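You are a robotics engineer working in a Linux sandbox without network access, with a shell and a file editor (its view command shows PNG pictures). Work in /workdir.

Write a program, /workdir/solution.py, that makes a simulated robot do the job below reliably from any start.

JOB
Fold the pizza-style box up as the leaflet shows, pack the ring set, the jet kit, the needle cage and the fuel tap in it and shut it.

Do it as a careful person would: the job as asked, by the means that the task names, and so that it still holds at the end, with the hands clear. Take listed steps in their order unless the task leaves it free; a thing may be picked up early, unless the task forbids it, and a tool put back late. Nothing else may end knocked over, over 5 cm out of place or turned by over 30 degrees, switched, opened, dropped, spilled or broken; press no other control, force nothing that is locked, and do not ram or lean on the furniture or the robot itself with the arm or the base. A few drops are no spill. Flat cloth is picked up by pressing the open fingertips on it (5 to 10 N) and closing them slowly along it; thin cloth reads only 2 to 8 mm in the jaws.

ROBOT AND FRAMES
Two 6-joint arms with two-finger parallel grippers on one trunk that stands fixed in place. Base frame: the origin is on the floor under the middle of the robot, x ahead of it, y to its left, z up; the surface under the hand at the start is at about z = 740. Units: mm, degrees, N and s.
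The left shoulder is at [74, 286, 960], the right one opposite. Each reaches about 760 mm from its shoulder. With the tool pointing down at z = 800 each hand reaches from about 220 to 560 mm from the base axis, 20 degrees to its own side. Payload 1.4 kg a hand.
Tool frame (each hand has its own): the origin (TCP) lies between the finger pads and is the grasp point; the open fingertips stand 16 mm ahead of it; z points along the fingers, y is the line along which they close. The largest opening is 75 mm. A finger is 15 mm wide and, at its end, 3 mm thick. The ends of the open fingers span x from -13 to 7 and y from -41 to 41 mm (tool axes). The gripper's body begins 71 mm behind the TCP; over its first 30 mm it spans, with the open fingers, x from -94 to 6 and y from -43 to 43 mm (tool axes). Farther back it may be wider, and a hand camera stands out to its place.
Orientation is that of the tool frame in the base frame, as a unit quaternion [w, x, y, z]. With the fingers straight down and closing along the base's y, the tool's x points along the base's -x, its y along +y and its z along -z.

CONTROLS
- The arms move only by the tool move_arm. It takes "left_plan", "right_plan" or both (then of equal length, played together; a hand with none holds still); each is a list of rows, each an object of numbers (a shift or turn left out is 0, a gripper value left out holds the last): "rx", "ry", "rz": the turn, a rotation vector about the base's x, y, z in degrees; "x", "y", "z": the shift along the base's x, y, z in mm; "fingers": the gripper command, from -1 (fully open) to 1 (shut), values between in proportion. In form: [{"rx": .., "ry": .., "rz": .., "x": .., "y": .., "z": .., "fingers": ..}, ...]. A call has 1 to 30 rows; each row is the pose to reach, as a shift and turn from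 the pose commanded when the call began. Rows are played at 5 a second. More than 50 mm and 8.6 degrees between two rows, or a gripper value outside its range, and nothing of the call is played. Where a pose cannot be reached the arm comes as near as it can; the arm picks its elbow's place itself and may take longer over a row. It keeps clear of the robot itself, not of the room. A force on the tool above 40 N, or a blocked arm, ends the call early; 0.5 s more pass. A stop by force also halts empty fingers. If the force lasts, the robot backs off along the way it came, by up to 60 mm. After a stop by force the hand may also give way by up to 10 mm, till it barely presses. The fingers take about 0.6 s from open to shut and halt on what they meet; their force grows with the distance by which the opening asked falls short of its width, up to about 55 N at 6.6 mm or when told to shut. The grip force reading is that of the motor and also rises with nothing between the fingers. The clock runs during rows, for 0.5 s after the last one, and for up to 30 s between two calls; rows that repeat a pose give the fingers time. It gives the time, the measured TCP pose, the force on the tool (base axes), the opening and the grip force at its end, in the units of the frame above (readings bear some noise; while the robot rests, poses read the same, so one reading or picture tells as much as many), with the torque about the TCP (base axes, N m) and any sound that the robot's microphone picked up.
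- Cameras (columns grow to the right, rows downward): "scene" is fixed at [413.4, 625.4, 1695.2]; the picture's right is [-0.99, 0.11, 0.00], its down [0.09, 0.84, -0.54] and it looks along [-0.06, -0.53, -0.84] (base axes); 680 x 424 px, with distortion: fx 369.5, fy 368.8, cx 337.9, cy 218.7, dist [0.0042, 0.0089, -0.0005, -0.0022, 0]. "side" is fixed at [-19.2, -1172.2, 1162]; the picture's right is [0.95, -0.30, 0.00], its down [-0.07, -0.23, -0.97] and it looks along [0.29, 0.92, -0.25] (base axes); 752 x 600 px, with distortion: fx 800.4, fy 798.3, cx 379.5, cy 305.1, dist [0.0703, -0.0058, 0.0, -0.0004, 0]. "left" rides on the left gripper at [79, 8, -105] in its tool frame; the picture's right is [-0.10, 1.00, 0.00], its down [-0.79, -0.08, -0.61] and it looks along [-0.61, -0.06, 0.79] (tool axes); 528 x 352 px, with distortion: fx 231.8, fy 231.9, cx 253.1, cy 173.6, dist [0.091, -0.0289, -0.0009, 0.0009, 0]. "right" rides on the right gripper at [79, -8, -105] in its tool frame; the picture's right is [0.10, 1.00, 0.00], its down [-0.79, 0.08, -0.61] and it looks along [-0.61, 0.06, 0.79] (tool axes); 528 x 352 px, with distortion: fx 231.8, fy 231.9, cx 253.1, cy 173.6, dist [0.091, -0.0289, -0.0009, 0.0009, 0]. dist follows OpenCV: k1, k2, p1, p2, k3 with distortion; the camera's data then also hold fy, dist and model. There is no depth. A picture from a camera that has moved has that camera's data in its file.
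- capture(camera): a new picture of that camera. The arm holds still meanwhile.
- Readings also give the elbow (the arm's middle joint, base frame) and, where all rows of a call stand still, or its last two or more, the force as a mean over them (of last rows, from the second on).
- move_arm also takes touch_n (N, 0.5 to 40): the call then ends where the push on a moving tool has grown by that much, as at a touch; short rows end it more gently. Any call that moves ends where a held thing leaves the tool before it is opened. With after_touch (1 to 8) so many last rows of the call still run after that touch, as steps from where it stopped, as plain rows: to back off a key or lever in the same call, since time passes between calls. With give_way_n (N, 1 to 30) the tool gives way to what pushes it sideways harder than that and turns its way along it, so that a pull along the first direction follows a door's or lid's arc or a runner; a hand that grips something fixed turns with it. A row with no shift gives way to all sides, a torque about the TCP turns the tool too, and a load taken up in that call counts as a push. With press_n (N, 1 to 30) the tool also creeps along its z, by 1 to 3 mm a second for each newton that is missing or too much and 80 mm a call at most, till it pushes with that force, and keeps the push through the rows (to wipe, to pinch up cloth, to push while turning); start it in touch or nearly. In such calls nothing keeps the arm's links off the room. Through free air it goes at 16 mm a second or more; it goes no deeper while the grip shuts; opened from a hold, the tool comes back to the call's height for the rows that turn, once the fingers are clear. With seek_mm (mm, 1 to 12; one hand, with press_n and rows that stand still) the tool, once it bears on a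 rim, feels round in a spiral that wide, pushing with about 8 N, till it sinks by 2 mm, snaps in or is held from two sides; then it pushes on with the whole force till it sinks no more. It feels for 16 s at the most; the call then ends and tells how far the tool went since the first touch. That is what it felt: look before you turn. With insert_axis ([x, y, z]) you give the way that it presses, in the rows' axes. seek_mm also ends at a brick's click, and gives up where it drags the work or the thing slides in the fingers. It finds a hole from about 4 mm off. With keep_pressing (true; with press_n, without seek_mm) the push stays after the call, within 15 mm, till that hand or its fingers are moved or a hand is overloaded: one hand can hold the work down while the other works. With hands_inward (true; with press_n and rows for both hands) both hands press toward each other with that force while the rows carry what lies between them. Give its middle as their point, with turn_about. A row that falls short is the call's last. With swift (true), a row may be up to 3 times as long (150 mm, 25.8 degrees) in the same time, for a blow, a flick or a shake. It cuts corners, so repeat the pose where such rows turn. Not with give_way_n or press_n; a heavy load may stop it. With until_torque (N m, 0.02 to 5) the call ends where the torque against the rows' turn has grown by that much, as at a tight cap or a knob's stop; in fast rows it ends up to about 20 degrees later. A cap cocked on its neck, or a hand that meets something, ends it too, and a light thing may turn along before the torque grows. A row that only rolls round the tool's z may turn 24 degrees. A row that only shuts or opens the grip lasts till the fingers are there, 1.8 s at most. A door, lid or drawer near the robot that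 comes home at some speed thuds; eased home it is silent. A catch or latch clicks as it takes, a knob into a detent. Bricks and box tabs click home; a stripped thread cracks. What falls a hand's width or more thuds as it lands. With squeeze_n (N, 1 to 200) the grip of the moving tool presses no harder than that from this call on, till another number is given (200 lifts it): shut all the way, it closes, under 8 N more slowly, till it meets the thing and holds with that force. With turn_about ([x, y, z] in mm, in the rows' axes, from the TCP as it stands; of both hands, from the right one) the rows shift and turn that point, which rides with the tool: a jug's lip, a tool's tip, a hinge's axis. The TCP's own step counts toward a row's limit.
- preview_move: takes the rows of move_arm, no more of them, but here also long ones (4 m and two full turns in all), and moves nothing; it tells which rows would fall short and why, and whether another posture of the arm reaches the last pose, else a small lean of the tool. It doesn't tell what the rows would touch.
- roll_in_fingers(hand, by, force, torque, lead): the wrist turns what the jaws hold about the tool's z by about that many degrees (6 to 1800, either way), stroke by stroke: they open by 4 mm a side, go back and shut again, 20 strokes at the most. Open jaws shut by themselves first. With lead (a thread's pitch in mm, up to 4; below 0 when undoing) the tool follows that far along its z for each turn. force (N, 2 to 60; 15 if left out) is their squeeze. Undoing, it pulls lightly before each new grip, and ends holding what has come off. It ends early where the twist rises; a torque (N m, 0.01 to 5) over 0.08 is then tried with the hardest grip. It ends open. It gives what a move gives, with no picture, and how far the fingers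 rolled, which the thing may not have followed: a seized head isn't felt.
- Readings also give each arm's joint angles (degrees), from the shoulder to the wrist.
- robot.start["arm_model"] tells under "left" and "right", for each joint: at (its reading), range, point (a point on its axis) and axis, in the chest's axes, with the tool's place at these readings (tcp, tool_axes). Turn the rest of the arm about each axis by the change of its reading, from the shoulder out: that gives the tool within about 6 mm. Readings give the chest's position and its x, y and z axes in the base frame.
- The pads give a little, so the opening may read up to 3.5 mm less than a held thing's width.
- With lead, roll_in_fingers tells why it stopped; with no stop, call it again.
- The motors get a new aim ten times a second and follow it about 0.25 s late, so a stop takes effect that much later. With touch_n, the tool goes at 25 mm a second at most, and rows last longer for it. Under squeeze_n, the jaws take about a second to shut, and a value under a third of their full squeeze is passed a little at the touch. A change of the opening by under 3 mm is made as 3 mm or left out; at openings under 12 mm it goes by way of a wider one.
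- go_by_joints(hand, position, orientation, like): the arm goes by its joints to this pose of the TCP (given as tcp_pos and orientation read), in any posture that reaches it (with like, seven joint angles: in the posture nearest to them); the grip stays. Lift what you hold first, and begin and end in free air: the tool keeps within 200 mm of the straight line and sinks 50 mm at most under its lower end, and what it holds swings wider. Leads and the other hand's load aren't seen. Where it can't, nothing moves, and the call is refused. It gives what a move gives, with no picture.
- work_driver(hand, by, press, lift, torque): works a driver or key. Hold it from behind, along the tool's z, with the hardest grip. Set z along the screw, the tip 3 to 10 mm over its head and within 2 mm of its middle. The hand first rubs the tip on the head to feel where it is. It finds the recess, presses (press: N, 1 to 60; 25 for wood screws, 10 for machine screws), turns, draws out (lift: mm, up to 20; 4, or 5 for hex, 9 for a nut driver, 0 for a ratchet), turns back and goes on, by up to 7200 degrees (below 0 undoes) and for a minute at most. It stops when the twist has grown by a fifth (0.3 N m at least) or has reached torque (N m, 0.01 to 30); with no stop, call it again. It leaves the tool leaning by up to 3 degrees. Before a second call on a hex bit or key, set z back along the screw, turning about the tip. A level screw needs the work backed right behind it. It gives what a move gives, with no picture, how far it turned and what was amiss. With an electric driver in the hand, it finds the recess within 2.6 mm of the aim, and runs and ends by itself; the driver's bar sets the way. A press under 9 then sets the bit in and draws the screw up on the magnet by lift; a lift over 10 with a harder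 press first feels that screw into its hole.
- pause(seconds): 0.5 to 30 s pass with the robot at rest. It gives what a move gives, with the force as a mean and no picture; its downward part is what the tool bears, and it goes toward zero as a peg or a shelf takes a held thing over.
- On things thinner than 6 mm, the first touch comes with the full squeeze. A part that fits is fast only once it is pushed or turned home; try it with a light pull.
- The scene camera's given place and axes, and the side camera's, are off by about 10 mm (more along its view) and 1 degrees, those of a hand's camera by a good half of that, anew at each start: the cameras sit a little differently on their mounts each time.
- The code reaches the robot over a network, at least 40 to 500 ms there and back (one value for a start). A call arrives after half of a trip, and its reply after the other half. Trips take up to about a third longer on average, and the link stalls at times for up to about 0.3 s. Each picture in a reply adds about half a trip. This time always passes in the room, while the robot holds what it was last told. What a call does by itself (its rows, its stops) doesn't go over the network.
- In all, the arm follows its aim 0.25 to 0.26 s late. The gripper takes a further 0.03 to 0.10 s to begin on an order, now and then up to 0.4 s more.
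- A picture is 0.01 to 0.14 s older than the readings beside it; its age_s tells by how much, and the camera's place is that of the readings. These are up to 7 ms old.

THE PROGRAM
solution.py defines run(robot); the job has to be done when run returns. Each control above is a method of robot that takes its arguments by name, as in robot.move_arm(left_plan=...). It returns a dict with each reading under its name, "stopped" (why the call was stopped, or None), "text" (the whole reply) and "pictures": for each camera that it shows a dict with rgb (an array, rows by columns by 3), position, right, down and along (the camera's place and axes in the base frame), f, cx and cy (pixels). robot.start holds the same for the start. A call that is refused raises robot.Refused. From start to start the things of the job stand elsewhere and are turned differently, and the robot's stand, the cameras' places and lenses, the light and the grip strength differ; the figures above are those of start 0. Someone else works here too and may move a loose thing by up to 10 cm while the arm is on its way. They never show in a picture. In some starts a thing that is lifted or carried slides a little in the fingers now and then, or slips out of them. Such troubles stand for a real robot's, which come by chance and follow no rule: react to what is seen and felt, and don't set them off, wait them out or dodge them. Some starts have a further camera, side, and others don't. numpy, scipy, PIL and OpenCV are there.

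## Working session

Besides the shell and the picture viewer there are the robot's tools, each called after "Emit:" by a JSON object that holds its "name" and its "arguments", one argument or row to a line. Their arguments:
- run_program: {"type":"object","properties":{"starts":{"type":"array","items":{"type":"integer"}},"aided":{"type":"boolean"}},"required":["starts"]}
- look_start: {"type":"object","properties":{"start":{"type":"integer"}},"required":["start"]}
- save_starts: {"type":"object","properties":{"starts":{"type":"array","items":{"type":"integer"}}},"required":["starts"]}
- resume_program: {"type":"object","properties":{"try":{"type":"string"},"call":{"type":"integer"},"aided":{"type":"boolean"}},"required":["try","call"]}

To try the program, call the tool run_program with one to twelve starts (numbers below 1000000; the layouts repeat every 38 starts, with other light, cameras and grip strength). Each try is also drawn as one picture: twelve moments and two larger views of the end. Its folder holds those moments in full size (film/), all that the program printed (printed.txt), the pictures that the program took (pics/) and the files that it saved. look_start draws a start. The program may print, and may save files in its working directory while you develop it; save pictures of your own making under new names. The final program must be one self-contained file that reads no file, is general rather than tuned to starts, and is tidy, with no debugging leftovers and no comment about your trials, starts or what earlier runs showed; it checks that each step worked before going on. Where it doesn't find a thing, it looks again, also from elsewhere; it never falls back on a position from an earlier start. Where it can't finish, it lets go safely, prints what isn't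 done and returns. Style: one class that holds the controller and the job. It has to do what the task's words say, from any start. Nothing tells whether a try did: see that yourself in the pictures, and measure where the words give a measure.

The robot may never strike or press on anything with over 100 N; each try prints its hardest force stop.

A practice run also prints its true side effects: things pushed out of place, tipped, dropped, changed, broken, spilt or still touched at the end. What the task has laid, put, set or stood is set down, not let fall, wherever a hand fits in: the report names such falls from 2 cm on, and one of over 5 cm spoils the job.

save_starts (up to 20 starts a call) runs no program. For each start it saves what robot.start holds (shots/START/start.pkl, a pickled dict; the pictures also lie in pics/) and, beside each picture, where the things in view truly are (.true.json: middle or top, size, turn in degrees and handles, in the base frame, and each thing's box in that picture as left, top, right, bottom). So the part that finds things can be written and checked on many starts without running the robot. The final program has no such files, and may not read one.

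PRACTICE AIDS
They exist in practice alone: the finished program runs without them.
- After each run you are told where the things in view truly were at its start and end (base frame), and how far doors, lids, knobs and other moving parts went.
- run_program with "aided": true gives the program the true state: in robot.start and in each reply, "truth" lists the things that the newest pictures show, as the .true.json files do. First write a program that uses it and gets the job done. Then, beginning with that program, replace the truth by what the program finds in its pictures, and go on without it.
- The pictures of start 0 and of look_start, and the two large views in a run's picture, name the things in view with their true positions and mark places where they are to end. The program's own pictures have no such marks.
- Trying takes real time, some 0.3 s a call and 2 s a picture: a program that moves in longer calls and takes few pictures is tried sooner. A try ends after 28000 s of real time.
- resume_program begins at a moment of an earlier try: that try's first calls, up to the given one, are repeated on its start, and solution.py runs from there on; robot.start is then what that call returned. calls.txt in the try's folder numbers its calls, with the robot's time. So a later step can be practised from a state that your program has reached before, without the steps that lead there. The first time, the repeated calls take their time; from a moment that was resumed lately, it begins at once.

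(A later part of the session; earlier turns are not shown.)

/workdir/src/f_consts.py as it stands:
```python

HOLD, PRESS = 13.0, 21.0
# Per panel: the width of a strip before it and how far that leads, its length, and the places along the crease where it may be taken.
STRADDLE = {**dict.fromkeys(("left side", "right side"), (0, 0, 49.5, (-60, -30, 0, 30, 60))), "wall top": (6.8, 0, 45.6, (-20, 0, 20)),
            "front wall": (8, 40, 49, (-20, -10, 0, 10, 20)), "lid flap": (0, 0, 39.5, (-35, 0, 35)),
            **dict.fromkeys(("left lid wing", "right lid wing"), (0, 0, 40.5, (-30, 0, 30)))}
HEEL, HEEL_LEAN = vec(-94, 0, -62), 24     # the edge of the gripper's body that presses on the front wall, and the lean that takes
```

View /workdir/v/m.png

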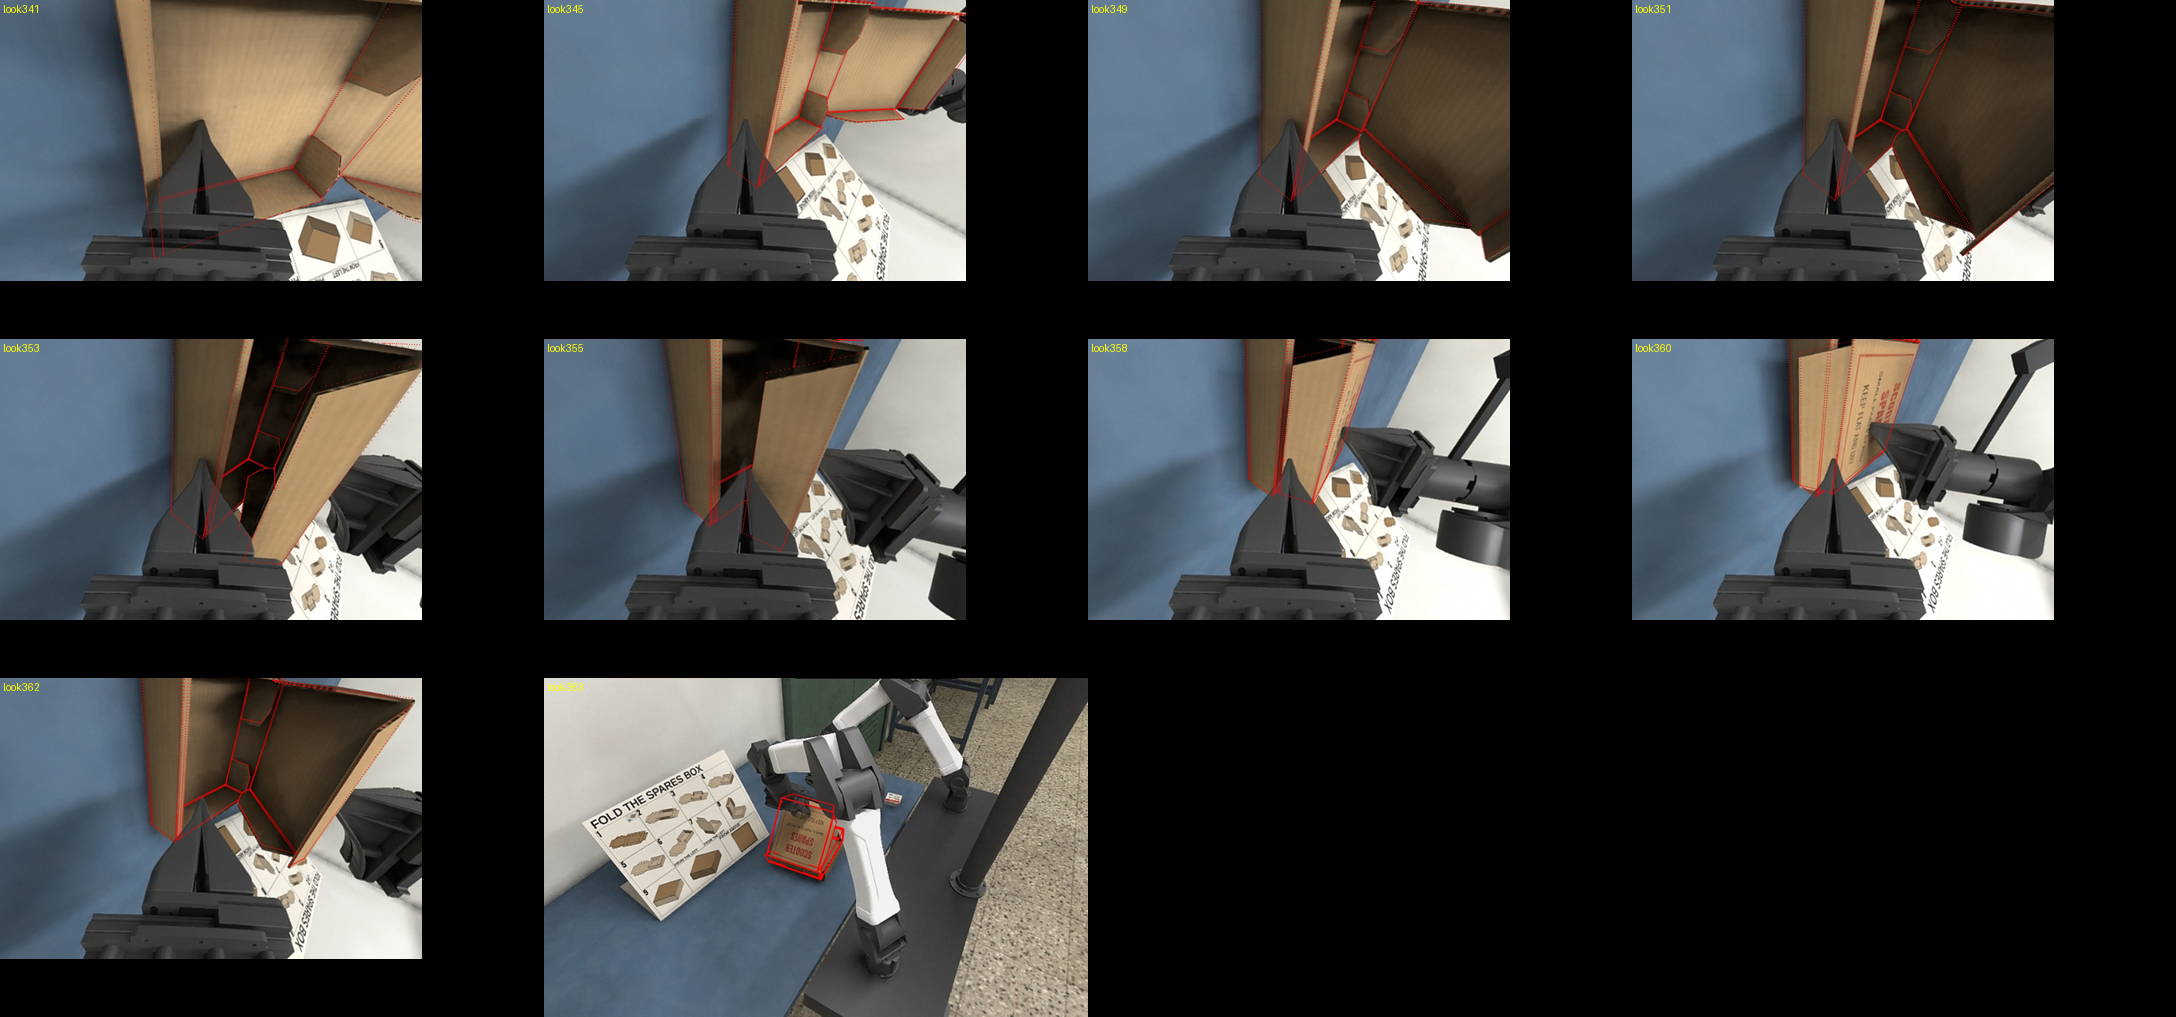

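```bash
cd /workdir; ls; wc -l src/*.py dev.py sim.py; cat build.sh
```

```text
__pycache__
build.sh
core.py
dev.py
geo0.py
lg.sh
lib.py
mont.py
pics
rect0.py
rect1.py
runs
shots
show.sh
sim.py
sol.py
solution.py
src
start0
t_ekf.py
t_env.py
t_fing.py
t_fing2.py
t_fit.py
t_give.py
t_heel.py
t_id.py
t_id2.py
t_id3.py
t_id4.py
t_id5.py
t_pose.py
t_prev.py
t_prev2.py
t_reach.py
t_str.py
v
vis.py
  216 src/a_model.py
  124 src/b_vision.py
  260 src/c_control.py
  106 src/d_look.py
  302 src/e_fold.py
    7 src/f_consts.py
   66 src/g_front.py
   96 src/h_lid.py
   73 dev.py
   29 sim.py
 1279 total
#!/bin/bash
cd /workdir/src; cat a_model.py f_consts.py b_vision.py c_control.py d_look.py e_fold.py $(ls g_*.py h_*.py i_*.py j_*.py 2>/dev/null) > ../sol.py
```

```bash
cd /workdir; cat src/a_model.py src/f_consts.py
```

```text
"""Folds a pizza-style box from its flat blank, packs four small parts in it and shuts it.

Lengths are in mm, angles in degrees, forces in N. The box frame has its origin on the table under
the middle of the box's floor, X to the box's right, Y toward its lid and Z up.
"""
from itertools import product

import cv2
import numpy as np
from scipy.spatial.distance import cdist
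from scipy.spatial.transform import Rotation


def vec(*values):
    return np.array(values, float)


def unit(v):
    return v / np.linalg.norm(v, axis=-1, keepdims=True)


def sin(a):
    return np.sin(np.radians(a))


def cos(a):
    return np.cos(np.radians(a))


def atan(y, x):
    return np.degrees(np.arctan2(y, x))


def rx(a):
    return np.array([[1, 0, 0], [0, cos(a), -sin(a)], [0, sin(a), cos(a)]])


def ry(a):
    return np.array([[cos(a), 0, sin(a)], [0, 1, 0], [-sin(a), 0, cos(a)]])


def rz(a):
    return np.array([[cos(a), -sin(a), 0], [sin(a), cos(a), 0], [0, 0, 1]])


def turn(v):
    """The matrix of a rotation vector."""
    return Rotation.from_rotvec(v, degrees=True).as_matrix()


def turn_of(R):
    return Rotation.from_matrix(R).as_rotvec(degrees=True)


# ---------------------------------------------------------------- the robot

TABLE = 740.0
UP = vec(0, 0, 1)
DOWN = np.diag([-1.0, 1.0, -1.0])
HANDS = ("left", "right")
SIDE = {"left": 1, "right": -1}
OTHER = {"left": "right", "right": "left"}
UPPER_ARM, FOREARM, FOREARM_BEND, WRIST, TOOL = 264.0, 252.3, 13.77, 73.7, vec(44.4, 0, 166.6)
LIMITS = np.array([[-148, 173], [-88, 118], [2, 175], [-88, 88], [2, 178], [-118, 118]], float)
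FRICTION = vec(0.38, 0.45, 0.85, 0.9, 0.77, 0.76)   # how far each joint trails its command, unloaded
SAG = vec(0, -0.12, -0.18, -0.12, 0, 0)
SLACK = vec(0.165, 0.08, 0, 0, 0, 0)                # how far each link trails its joint's reading
STIFFNESS = vec(62, 62, 62, 10, 10, 6)              # N m / rad
CROSSBAR = vec(-75, -420, 770), vec(170, 420, 835)
OPEN, TIP = 75.0, 16.3

# A finger in slices: tool z, least tool x, thickness. Its face at tool x = 6 is flat.
FINGER = np.array([(16.3, -4.6, 3), (10, -11, 4), (-4, -22, 6), (-20, -34, 11.5), (-40, -58, 20), (-62, -94, 24)])
HOUSING = np.array([[(-94, -45, -101), (6, 45, -71)], [(62, -30, -135), (102, 30, -95)], [(-76, -32, -175), (-12, 32, -101)],
                    [(6, -15, -135), (62, 15, -105)]], float)
BALLS = np.array([(0, 0, 0, 12), (-15, 30, -45, 30), (-15, -30, -45, 30), (-62, 0, -80, 48), (-20, 0, -85, 45),
                  (85, 0, -112, 30), (35, 0, -125, 20), (-44, 0, -130, 38), (-44, 0, -167, 42)], float)


def forward(hand, q):
    """The tool's place and axes, and each joint's place and axis."""
    s = SIDE[hand]
    foot, R = vec(60, 300 * s, 960), rz(-s * q[0])
    shoulder, level = foot + 20 * R[:, 0], R[:, 1]
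    elbow = shoulder + UPPER_ARM * (R @ ry(q[1]))[:, 2]
    wrist = elbow + FOREARM * (R @ ry(q[1] + q[2] - FOREARM_BEND))[:, 2]
    R = R @ ry(q[1] + q[2] + q[3])
    knuckle, across = wrist + WRIST * R[:, 2], -s * R[:, 0]
    R = R @ rx(s * (90 - q[4])) @ rz(-s * q[5])
    return (knuckle + R @ TOOL, R, np.array([foot, shoulder, elbow, wrist, knuckle, knuckle]),
            np.array([-s * UP, level, level, level, across, -s * R[:, 2]]))


def inverse(hand, p, R):
    """The joint angles for a tool pose, and the room that they leave to the joints' ends."""
    s = SIDE[hand]
    d = p - R @ TOOL - vec(60, 300 * s, 960)
    yaw = atan(d[1], d[0])
    M = rz(-yaw) @ R
    swing, pitch = -atan(M[1, 2], np.hypot(M[0, 2], M[2, 2])), atan(M[0, 2], M[2, 2]) % 360
    M = (ry(pitch) @ rx(swing)).T @ M
    a, b = np.hypot(d[0], d[1]) - 20 - WRIST * sin(pitch), d[2] - WRIST * cos(pitch)
    bend = np.degrees(np.arccos(np.clip((a * a + b * b - UPPER_ARM ** 2 - FOREARM ** 2) / (2 * UPPER_ARM * FOREARM), -1, 1)))
    q2, q3 = atan(a, b) - atan(FOREARM * sin(bend), UPPER_ARM + FOREARM * cos(bend)), bend + FOREARM_BEND
    q = vec(-s * yaw, q2, q3, pitch - q2 - q3, 90 - s * swing, -s * atan(M[1, 0], M[0, 0]))
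    stretch = (bend - 20) / 2 - max(0, np.hypot(a, b) - UPPER_ARM - FOREARM)
    return q, min((q - LIMITS[:, 0]).min(), (LIMITS[:, 1] - q).min(), stretch)


def hand_points(width):
    """Points on the hand's surface in the tool frame; the first eight are the fingertips' corners."""
    pts = [(x, s * (width / 2 + t), z) for z, least, thick in FINGER for s in (-1, 1)
           for x, t in ((6, 0), (6, thick), (least, 0), (least, min(thick, 8)))]
    return np.array(pts + [corner for block in HOUSING for corner in product(*block.T)])


def fingertip(R, way, width=0.0, finger=0, deep=False):
    """The corner of the fingertips (of finger -1 or 1; if deep, of their last 20 mm) that lies farthest along a way."""
    corners = hand_points(width)[{-1: slice(0, 4), 0: slice(0, 24 if deep else 8), 1: slice(4, 8)}[finger]]
    reach = corners @ R.T @ way
    weight = np.exp(2 * (reach - reach.max()))
    return weight @ corners / weight.sum()


def balls(hand, q):
    """Centres and radii of balls that cover the hand and the forearm."""
    p, R, joints, _ = forward(hand, q)
    return np.vstack([BALLS[:, :3] @ R.T + p, np.linspace(joints[3], joints[2], 6)]), np.r_[BALLS[:, 3], [40] * 6]


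def gap_between(a, b):
    return (np.linalg.norm(a[0][:, None] - b[0], axis=2) - a[1][:, None] - b[1]).min()


def box_distance(points, low, high):
    """Signed distance of points from an upright block."""
    d = np.maximum(low - points, points - high)
    return np.linalg.norm(np.maximum(d, 0), axis=-1) + np.minimum(d.max(-1), 0)


def hand_distance(points, width):
    """About how far points in the tool frame lie from the hand's surface."""
    x, y, z = points[:, 0], abs(points[:, 1]) - width / 2, points[:, 2]
    least, thick = (np.interp(-z, -FINGER[:, 0], FINGER[:, i]) for i in (1, 2))
    thick = thick - np.maximum(thick - 8, 0) * np.clip((6 - x) / (6 - least), 0, 1)
    fingers = np.max([x - 6, (least - x) * 0.7, -y, y - thick, z - TIP, -71 - z], 0)
    return np.minimum(fingers, box_distance(points[:, None], HOUSING[:, 0], HOUSING[:, 1]).min(1))


# ---------------------------------------------------------------- the blank

def mirrored(outline):
    return [(-x, y) for x, y in outline[::-1]]


def symmetric(half):
    return half + mirrored(half)


CARD = 3.0
WALL = [(86.5, -88.3), (136, -88.3), (136, 88.3), (86.5, 88.3)]
FRONT_EAR = [(89.3, -88.3), (89.3, -146.7), (123, -146.7), (133.5, -128), (133.5, -88.3)]
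BACK_EAR = [(89.3, 88.3), (133.5, 88.3), (133.5, 124), (123, 143), (89.3, 143)]
WING = [(82, 144), (91, 146.7), (100, 153), (110, 166), (122.5, 188), (122.5, 288.5), (82, 305)]
SLOT = [(29, -86.8), (66, -86.8), (66, -82.6), (29, -82.6)]
SLOTS = SLOT, mirrored(SLOT)
# name: the panel that it hangs on, the middle and the axis of its crease, its outline when flat
PANELS = {
    "floor": (None, (0, 0), (1, 0), symmetric([(86.5, -91.6), (86.5, 91.6)])),
    "left side": ("floor", (-86.5, 0), (0, 1), mirrored(WALL)),
    "right side": ("floor", (86.5, 0), (0, -1), WALL),
    "left front ear": ("left side", (-111.4, -88.3), (-1, 0), mirrored(FRONT_EAR)),
    "right front ear": ("right side", (111.4, -88.3), (-1, 0), FRONT_EAR),
    "left back ear": ("left side", (-111.4, 88.3), (1, 0), mirrored(BACK_EAR)),
    "right back ear": ("right side", (111.4, 88.3), (1, 0), BACK_EAR),
    "front wall": ("floor", (0, -91.6), (-1, 0), symmetric([(88, -140.6), (88, -91.6)])),
    "wall top": ("front wall", (0, -140.6), (-1, 0), symmetric([(84, -147.4), (84, -140.6)])),
    "inner wall": ("wall top", (0, -147.4), (-1, 0),
                   symmetric([(30.5, -193), (32, -195.8), (63, -195.8), (64.5, -193), (81, -193), (84, -147.4)])),
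    "back wall": ("floor", (0, 91.6), (1, 0), symmetric([(88, 91.6), (88, 140.5)])),
    "lid": ("back wall", (0, 140.5), (1, 0), symmetric([(82, 140.5), (82, 313)])),
    "left lid wing": ("lid", (-82, 238), (0, 1), mirrored(WING)),
    "right lid wing": ("lid", (82, 238), (0, -1), WING),
    "lid flap": ("lid", (0, 313), (1, 0), symmetric([(78, 313), (66, 352.5)])),
}
NAMES = list(PANELS)
CREASES = NAMES[1:]
OUTLINES = [np.array(panel[3], float) for panel in PANELS.values()]
LOW = np.array([(*outline.min(0), 0) for outline in OUTLINES])
HIGH = np.array([(*outline.max(0), CARD) for outline in OUTLINES])


def frames(angles):
    """Each panel's axes and shift in the box frame, for these angles of the creases."""
    axes, shifts = [np.eye(3)], [np.zeros(3)]
    for name, R in zip(CREASES, turn([vec(*PANELS[name][2], 0) * angles.get(name, 0) for name in CREASES])):
        c, i = vec(*PANELS[name][1], CARD / 2), NAMES.index(PANELS[name][0])
        axes.append(axes[i] @ R)
        shifts.append(shifts[i] + axes[i] @ (c - R @ c))
    return np.array(axes), np.array(shifts)


def crease(name, angles):
    """A crease's middle, its axis, the way that its panel lies when flat and the way that it rises."""
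    parent, middle, axis, _ = PANELS[name]
    R, shift = (part[NAMES.index(parent)] for part in frames(angles))
    along, up = R @ vec(*axis, 0), R[:, 2]
    return R @ vec(*middle, CARD / 2) + shift, along, np.cross(up, along), up


def lineage(name):
    return [name] + lineage(PANELS[name][0]) if name in CREASES else []


CARRIED_BY = np.array([[c in lineage(name) for c in CREASES] for name in NAMES])


HOLD, PRESS = 13.0, 21.0
# Per panel: the width of a strip before it and how far that leads, its length, and the places along the crease where it may be taken.
STRADDLE = {**dict.fromkeys(("left side", "right side"), (0, 0, 49.5, (-60, -30, 0, 30, 60))), "wall top": (6.8, 0, 45.6, (-20, 0, 20)),
            "front wall": (8, 40, 49, (-20, -10, 0, 10, 20)), "lid flap": (0, 0, 39.5, (-35, 0, 35)),
            **dict.fromkeys(("left lid wing", "right lid wing"), (0, 0, 40.5, (-30, 0, 30)))}
HEEL, HEEL_LEAN = vec(-94, 0, -62), 24     # the edge of the gripper's body that presses on the front wall, and the lean that takes
```

```bash
cd /workdir; cat src/c_control.py
```

```text
# ---------------------------------------------------------------- the controller and the job

# What is estimated: the box's pose, each arm's joint and place errors, the fixed cameras' errors, the creases' angles.
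BOX, PLACE = np.arange(6), np.array([0, 1, 5])
ERRORS = {"left": np.arange(6, 15), "right": np.arange(15, 24), "scene": np.arange(24, 30), "side": np.arange(30, 36)}
ANGLE = {name: 36 + i for i, name in enumerate(CREASES)}
DOUBT = np.r_[30, 30, 0.3, 0.05, 0.05, 8, np.tile([1.2, 1.5, 1.5, 2.5, 2.5, 2.5, 2, 2, 2], 2),
              np.tile([10, 10, 10, 1, 1, 1], 2), np.full(len(CREASES), 0.2)]


class Unfinished(Exception):
    """A step of the job could not be done."""


class BoxPacker:
    def __init__(self, robot):
        self.robot, self.reply = robot, robot.start
        self.state, self.cov = np.zeros(len(DOUBT)), np.diag(DOUBT ** 2)
        self.state[2] = TABLE
        self.mount = {h: (CAMERA_AXES[h], vec(79, 8 * SIDE[h], -105)) for h in HANDS}
        self.sent = {h: self.reading(h) for h in HANDS}     # the pose last commanded
        self.aim = {h: self.joints(h) for h in HANDS}       # the joint readings last aimed at
        self.way = {h: np.zeros(6) for h in HANDS}          # the way each joint last went
        self.load = {h: np.zeros(6) for h in HANDS}         # the push last asked for, and its place in the tool frame
        self.adrift = dict.fromkeys(HANDS, 0.0)             # the variance that a stop has left in the commanded joints
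        self.holder = None
        self.leaflet = None
        self.parts = []

    # ------------------------------------------------------------ where things are

    def reading(self, hand):
        w, x, y, z = self.reply[hand + "_orientation"]
        return vec(*self.reply[hand + "_tcp_pos"]), Rotation.from_quat([x, y, z, w]).as_matrix()

    def joints(self, hand):
        return inverse(hand, *self.reading(hand))[0]

    def width(self, hand):
        return self.reply[hand + "_width"]

    def box(self):
        return self.state[:3].copy(), rz(self.state[5]) @ ry(self.state[4]) @ rx(self.state[3])

    def angles(self):
        return {name: self.state[i] for name, i in ANGLE.items()}

    def arm(self, hand, q=None):
        """Like forward, but where the arm truly is when its joints read q."""
        error = self.state[ERRORS[hand]]
        p, R, places, axes = forward(hand, (self.joints(hand) - SLACK * self.way[hand] if q is None else q) + error[:6])
        return p + error[6:], R, places + error[6:], axes

    def pose(self, hand, q=None):
        """The tool's true pose in the box frame."""
        (origin, axes), (p, R) = self.box(), self.arm(hand, q)[:2]
        return (p - origin) @ axes, axes.T @ R

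    def solve(self, hand, p, R):
        """The joint readings for a true pose in the box frame, and their room."""
        (origin, axes), error = self.box(), self.state[ERRORS[hand]]
        q = inverse(hand, origin + axes @ p - error[6:], axes @ R)
        return q[0] - error[:6], q[1]

    def doubt(self, indices, spread):
        self.cov[indices, indices] += np.square(spread)

    def expect(self, name, angle, spread):
        """Forgets what was known about a crease's angle."""
        i = ANGLE[name]
        self.state[i], self.cov[i], self.cov[:, i] = angle, 0, 0
        self.cov[i, i] = spread ** 2

    # ------------------------------------------------------------ moving

    def give(self, hand, q, load):
        """How far the joints yield to a push (box frame) at a place on the tool."""
        p, R, places, axes = forward(hand, q)
        return np.degrees(np.cross(axes, p + R @ load[3:] - places) @ (self.box()[1] @ load[:3]) / 1000 / STIFFNESS)

    def commands(self, hand, path, loads, rows):
        """The poses to command so that the soft joints, with their friction and the load, follow a path."""
        poses, last, way = [], self.joints(hand) - SLACK * self.way[hand], np.zeros(6)
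        for i in range(rows):
            q, load = path[min(i, len(path) - 1)], loads[min(i, len(loads) - 1)]
            moves = abs(q - last) > 0.05
            way, last = np.where(moves, np.sign(q - last), way), np.where(moves, q, last)
            places, give = forward(hand, q)[2], self.give(hand, q, load)
            burden = 0.022 * np.linalg.norm((places[3] + places[4] - 2 * places[1])[:2]) / 2 - give[1]
            command = q + SAG + (FRICTION + SLACK + vec(0, 0.1, 0, 0, 0, 0) * abs(burden)) * way + give
            poses.append(forward(hand, np.clip(command, LIMITS[:, 0] + 0.5, LIMITS[:, 1] - 0.5))[:2])
        self.aim[hand], self.load[hand], self.way[hand] = q, load, np.where(way != 0, way, self.way[hand])
        return poses

    def play(self, paths, widths={}, loads={}, rest=1, free=False, **options):
        """Plays paths of joint readings with their openings and loads; False if the robot cut them short."""
        rows, start = max(map(len, paths.values())) + rest, {h: self.joints(h) for h in paths}
        poses = {h: [self.sent[h]] + self.commands(h, path, np.atleast_2d(loads.get(h, self.load[h])), rows)
                 for h, path in paths.items()}
        steps = []
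        for i in range(rows):
            moves = {h: (*P[i], P[i + 1][0] - P[i][0], turn_of(P[i + 1][1] @ P[i][1].T)) for h, P in poses.items()}
            n = 1 + int(max(max(np.linalg.norm(shift) / 49, np.linalg.norm(rot) / 8.5) for _, _, shift, rot in moves.values()))
            steps += [(i, {h: (p + shift * k / n, turn(rot * k / n) @ R) for h, (p, R, shift, rot) in moves.items()})
                      for k in range(1, n + 1)]
        whole = True
        while steps and whole:
            part, steps, plans = steps[:30], steps[30:], {}
            for h in paths:
                (p0, R0), plans[h + "_plan"] = self.sent[h], []
                for i, step in part:
                    row = dict(zip(("x", "y", "z", "rx", "ry", "rz"), np.r_[step[h][0] - p0, turn_of(step[h][1] @ R0.T)].tolist()))
                    if widths.get(h) is not None:
                        row["fingers"] = float(np.clip(1 - 2 * np.take(widths[h], i, mode="clip") / OPEN, -1, 1))
                    plans[h + "_plan"].append(row)
                self.sent[h] = part[-1][1][h]
            self.reply = self.robot.move_arm(**plans, **options)
            for h in HANDS:
                if self.reply["stopped"] or any(key.startswith(h + " hand out of reach") for key in self.reply):
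                    self.resume(h)
                    whole = False
        for h in paths:
            moved = np.minimum(abs(self.joints(h) - start[h]), 30)
            self.doubt(ERRORS[h][:6], np.sqrt(0.003 * moved + 0.0001 * moved ** 2) + np.minimum(moved, 0.3) * vec(2, 2, 2, 4, 4, 4) / 10)
            if free and whole and rest and self.adrift[h] > 0.01:
                gain = self.adrift[h] / (self.adrift[h] + 0.05 + 0.1 * (moved.max() > 12))
                short = (self.aim[h] + SLACK * self.way[h] - self.joints(h)) * (moved > 0.1)
                self.sent[h] = forward(h, inverse(h, *self.sent[h])[0] - gain * short)[:2]
                self.adrift[h] *= 1 - gain
        return whole

    def follow(self, hand, poses, width=None, load=None, **options):
        """Moves one hand through poses in the box frame."""
        return self.play({hand: [self.nearest(hand, *pose) for pose in poses]}, {hand: width},
                         {} if load is None else {hand: load}, **options)

    def grip(self, hand, width, squeeze=200):
        """Moves the fingers alone and returns their opening."""
        self.reply = self.robot.move_arm(**{hand + "_plan": [{"fingers": 1 - 2 * width / OPEN}]}, squeeze_n=squeeze)
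        if self.reply["stopped"]:
            self.resume(*HANDS)
        return self.width(hand)

    def resume(self, *hands):
        """Takes up the measured poses as the commanded ones, as the robot does after a stop."""
        for h in hands:
            self.sent[h], self.aim[h], self.adrift[h], self.load[h] = self.reading(h), self.joints(h), 4.0, np.zeros(6)

    def steer(self, hand, poses, widths, loads, ends):
        """Like follow, but in parts that end at these rows; each part makes up for the lag that the last one left."""
        offset = np.zeros(3)
        for a, b in zip((0, *ends), (*ends, len(poses))):
            self.follow(hand, [(p + offset, R) for p, R in poses[a:b]], widths[a:b], loads[a:b])
            offset = np.clip(offset + 0.7 * (poses[b - 1][0] - self.pose(hand)[0]), -10, 10)

    def line(self, start, end, step=30):
        (p0, R0), (p, R) = start, end
        rot = turn_of(R @ R0.T)
        n = 1 + int(max(np.linalg.norm(p - p0), 5 * np.linalg.norm(rot)) / step)
        return [(p0 + (p - p0) * k / n, turn(rot * k / n) @ R0) for k in range(1, n + 1)]

    def go(self, hand, p, R, width=None, load=None, step=30, **options):
        return self.follow(hand, self.line(self.pose(hand, self.aim[hand]), (p, R), step), width, load, **options)

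    def nearest(self, hand, p, R):
        """Joint readings that put the tool at p, leaning it outward from R as far as that needs."""
        q, room = self.solve(hand, p, R)
        if room > 0:
            return q
        level = self.box()[1].T @ forward(hand, q)[3][1]
        tries = [self.solve(hand, p, turn(-level * lean) @ R) for lean in range(0, 61, 4)]
        return next((q for q, room in tries if room > 2), max(tries, key=lambda t: t[1])[0])

    # ------------------------------------------------------------ keeping clear

    def obstacles(self, angles={}, touched=()):
        """The raised panels, with these angles changed: axes, shifts, bounds, rim points, and which may be touched."""
        axes, shifts = frames({**self.angles(), **angles})
        rims = np.einsum("nij,nj->ni", axes[EDGE_PANEL], np.c_[EDGE_AT, np.full(len(EDGE_AT), CARD / 2)]) + shifts[EDGE_PANEL]
        raised, touched = np.isin(range(len(NAMES)), EDGE_PANEL[rims[:, 2] > 6]), np.isin(NAMES, touched)
        return (axes[raised], shifts[raised], LOW[raised], HIGH[raised], touched[raised],
                rims[raised[EDGE_PANEL]], touched[EDGE_PANEL][raised[EDGE_PANEL]])

    def clearance(self, hand, q, width, obstacles):
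        """The room round a hand to the table, the box and what stands near; the fingers' ends need less."""
        (origin, box), (p, R) = self.box(), self.pose(hand, q)
        axes, shifts, low, high, touched, rims, rim_touched = obstacles
        own = hand_points(width)
        points, rims = own @ R.T + p, (rims - p) @ R
        room = (points[8:, 2] + np.interp(own[8:, 2], (-20, 10), (0, 12))).min()
        if len(rims):
            gaps = box_distance(np.einsum("pni,pij->pnj", points - shifts[:, None], axes), low[:, None], high[:, None])
            for gap, z, touch in ((gaps, own[:, 2], touched[:, None]), (hand_distance(rims, width) - CARD / 2, rims[:, 2], rim_touched)):
                room = min(room, (gap + np.where(touch, np.interp(z, (-45, -15), (3, 25)), np.interp(z, (-30, 10), (-4, 0)))).min())
        centres, radii = balls(hand, q)
        room = min(room, (box_distance(centres, *CROSSBAR) - radii).min() - 12)
        if self.leaflet is not None:
            foot, leaning, size = self.leaflet
            room = min(room, (box_distance((centres - foot) @ leaning, *size) - radii).min() - 5)
        return room

    def rate(self, hand, poses, widths, obstacles):
        """How well a hand can take these poses: the least of its margins, counted up to what is ample, and its joints."""
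        path, worst = [], 12
        for pose in poses:
            q, room = self.solve(hand, *pose)
            path.append(q)
            worst = min(worst, room * 1.5 - 3)
            if worst <= 0:
                return worst, path
        for i, q in enumerate(path):
            worst = worst > 0 and min(worst, self.clearance(hand, q, np.take(widths, i, mode="clip"), obstacles[min(i, len(obstacles) - 1)]))
        return worst, path

    def route(self, hand, goal, height):
        """Joint path up to a height, across and down to the goal."""
        ends = []
        for q in (self.aim[hand], goal):
            p, R = self.pose(hand, q)
            n = int(np.ceil(max(0, height - p[2]) / 35))
            ends.append([q] + [self.nearest(hand, p + UP * (height - p[2]) * k / n, R) for k in range(1, n + 1)])
        a, b = ends[0][-1], ends[1][-1]
        (p0, R0), (p1, R1) = forward(hand, a)[:2], forward(hand, b)[:2]
        n = 1 + int(max(np.linalg.norm(p1 - p0) / 42, np.linalg.norm(turn_of(R1 @ R0.T)) / 7.5, abs(b - a).max() / 8))
        across = list(np.linspace(a, b, n + 1)[1:])
        return ends[0][1:] + across + ends[1][-2::-1], across[:-1]

    def park(self, hand):
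        origin, axes = self.box()
        place = vec(300, 400 * SIDE[hand], TABLE + 190)
        self.travel(hand, self.nearest(hand, (place - origin) @ axes, axes.T @ ry(-15) @ DOWN), rest=0, alone=True)

    def make_room(self, hand, path):
        """Parks the other hand if it is near this hand's path."""
        other = OTHER[hand]
        if min(gap_between(balls(hand, q), balls(other, self.aim[other])) for q in path) < 45:
            self.let_go()
            self.park(other)

    def travel(self, hand, goal, width=None, rest=2, alone=False, later=()):
        """Brings a hand to these joint readings over everything in the way, first parking the other hand if it is near."""
        if self.holder == hand:
            self.holder = None
        opening = self.width(hand) if width is None else width
        near = np.linalg.norm(self.pose(hand, goal)[0] - self.pose(hand)[0]) < 80 and abs(goal - self.aim[hand]).max() < 30
        best, obstacles = None, self.obstacles()
        for height in (0,) * bool(near) + (85, 120, 170, 230, 290):
            path, across = self.route(hand, goal, height)
            room = min([25] + [self.clearance(hand, q, max(opening, self.width(hand)), obstacles) for q in across])
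            if best is None or room > best[0]:
                best = room, path
            if room > 10:
                break
        path = best[1]
        if not alone and self.holder is None:
            self.make_room(hand, [*path, *later])
        widths = None if width is None else [self.width(hand)] * min(2, len(path) - 1) + [width]
        return self.play({hand: path}, {hand: widths}, {hand: np.zeros(6)}, rest=rest, free=True)
```

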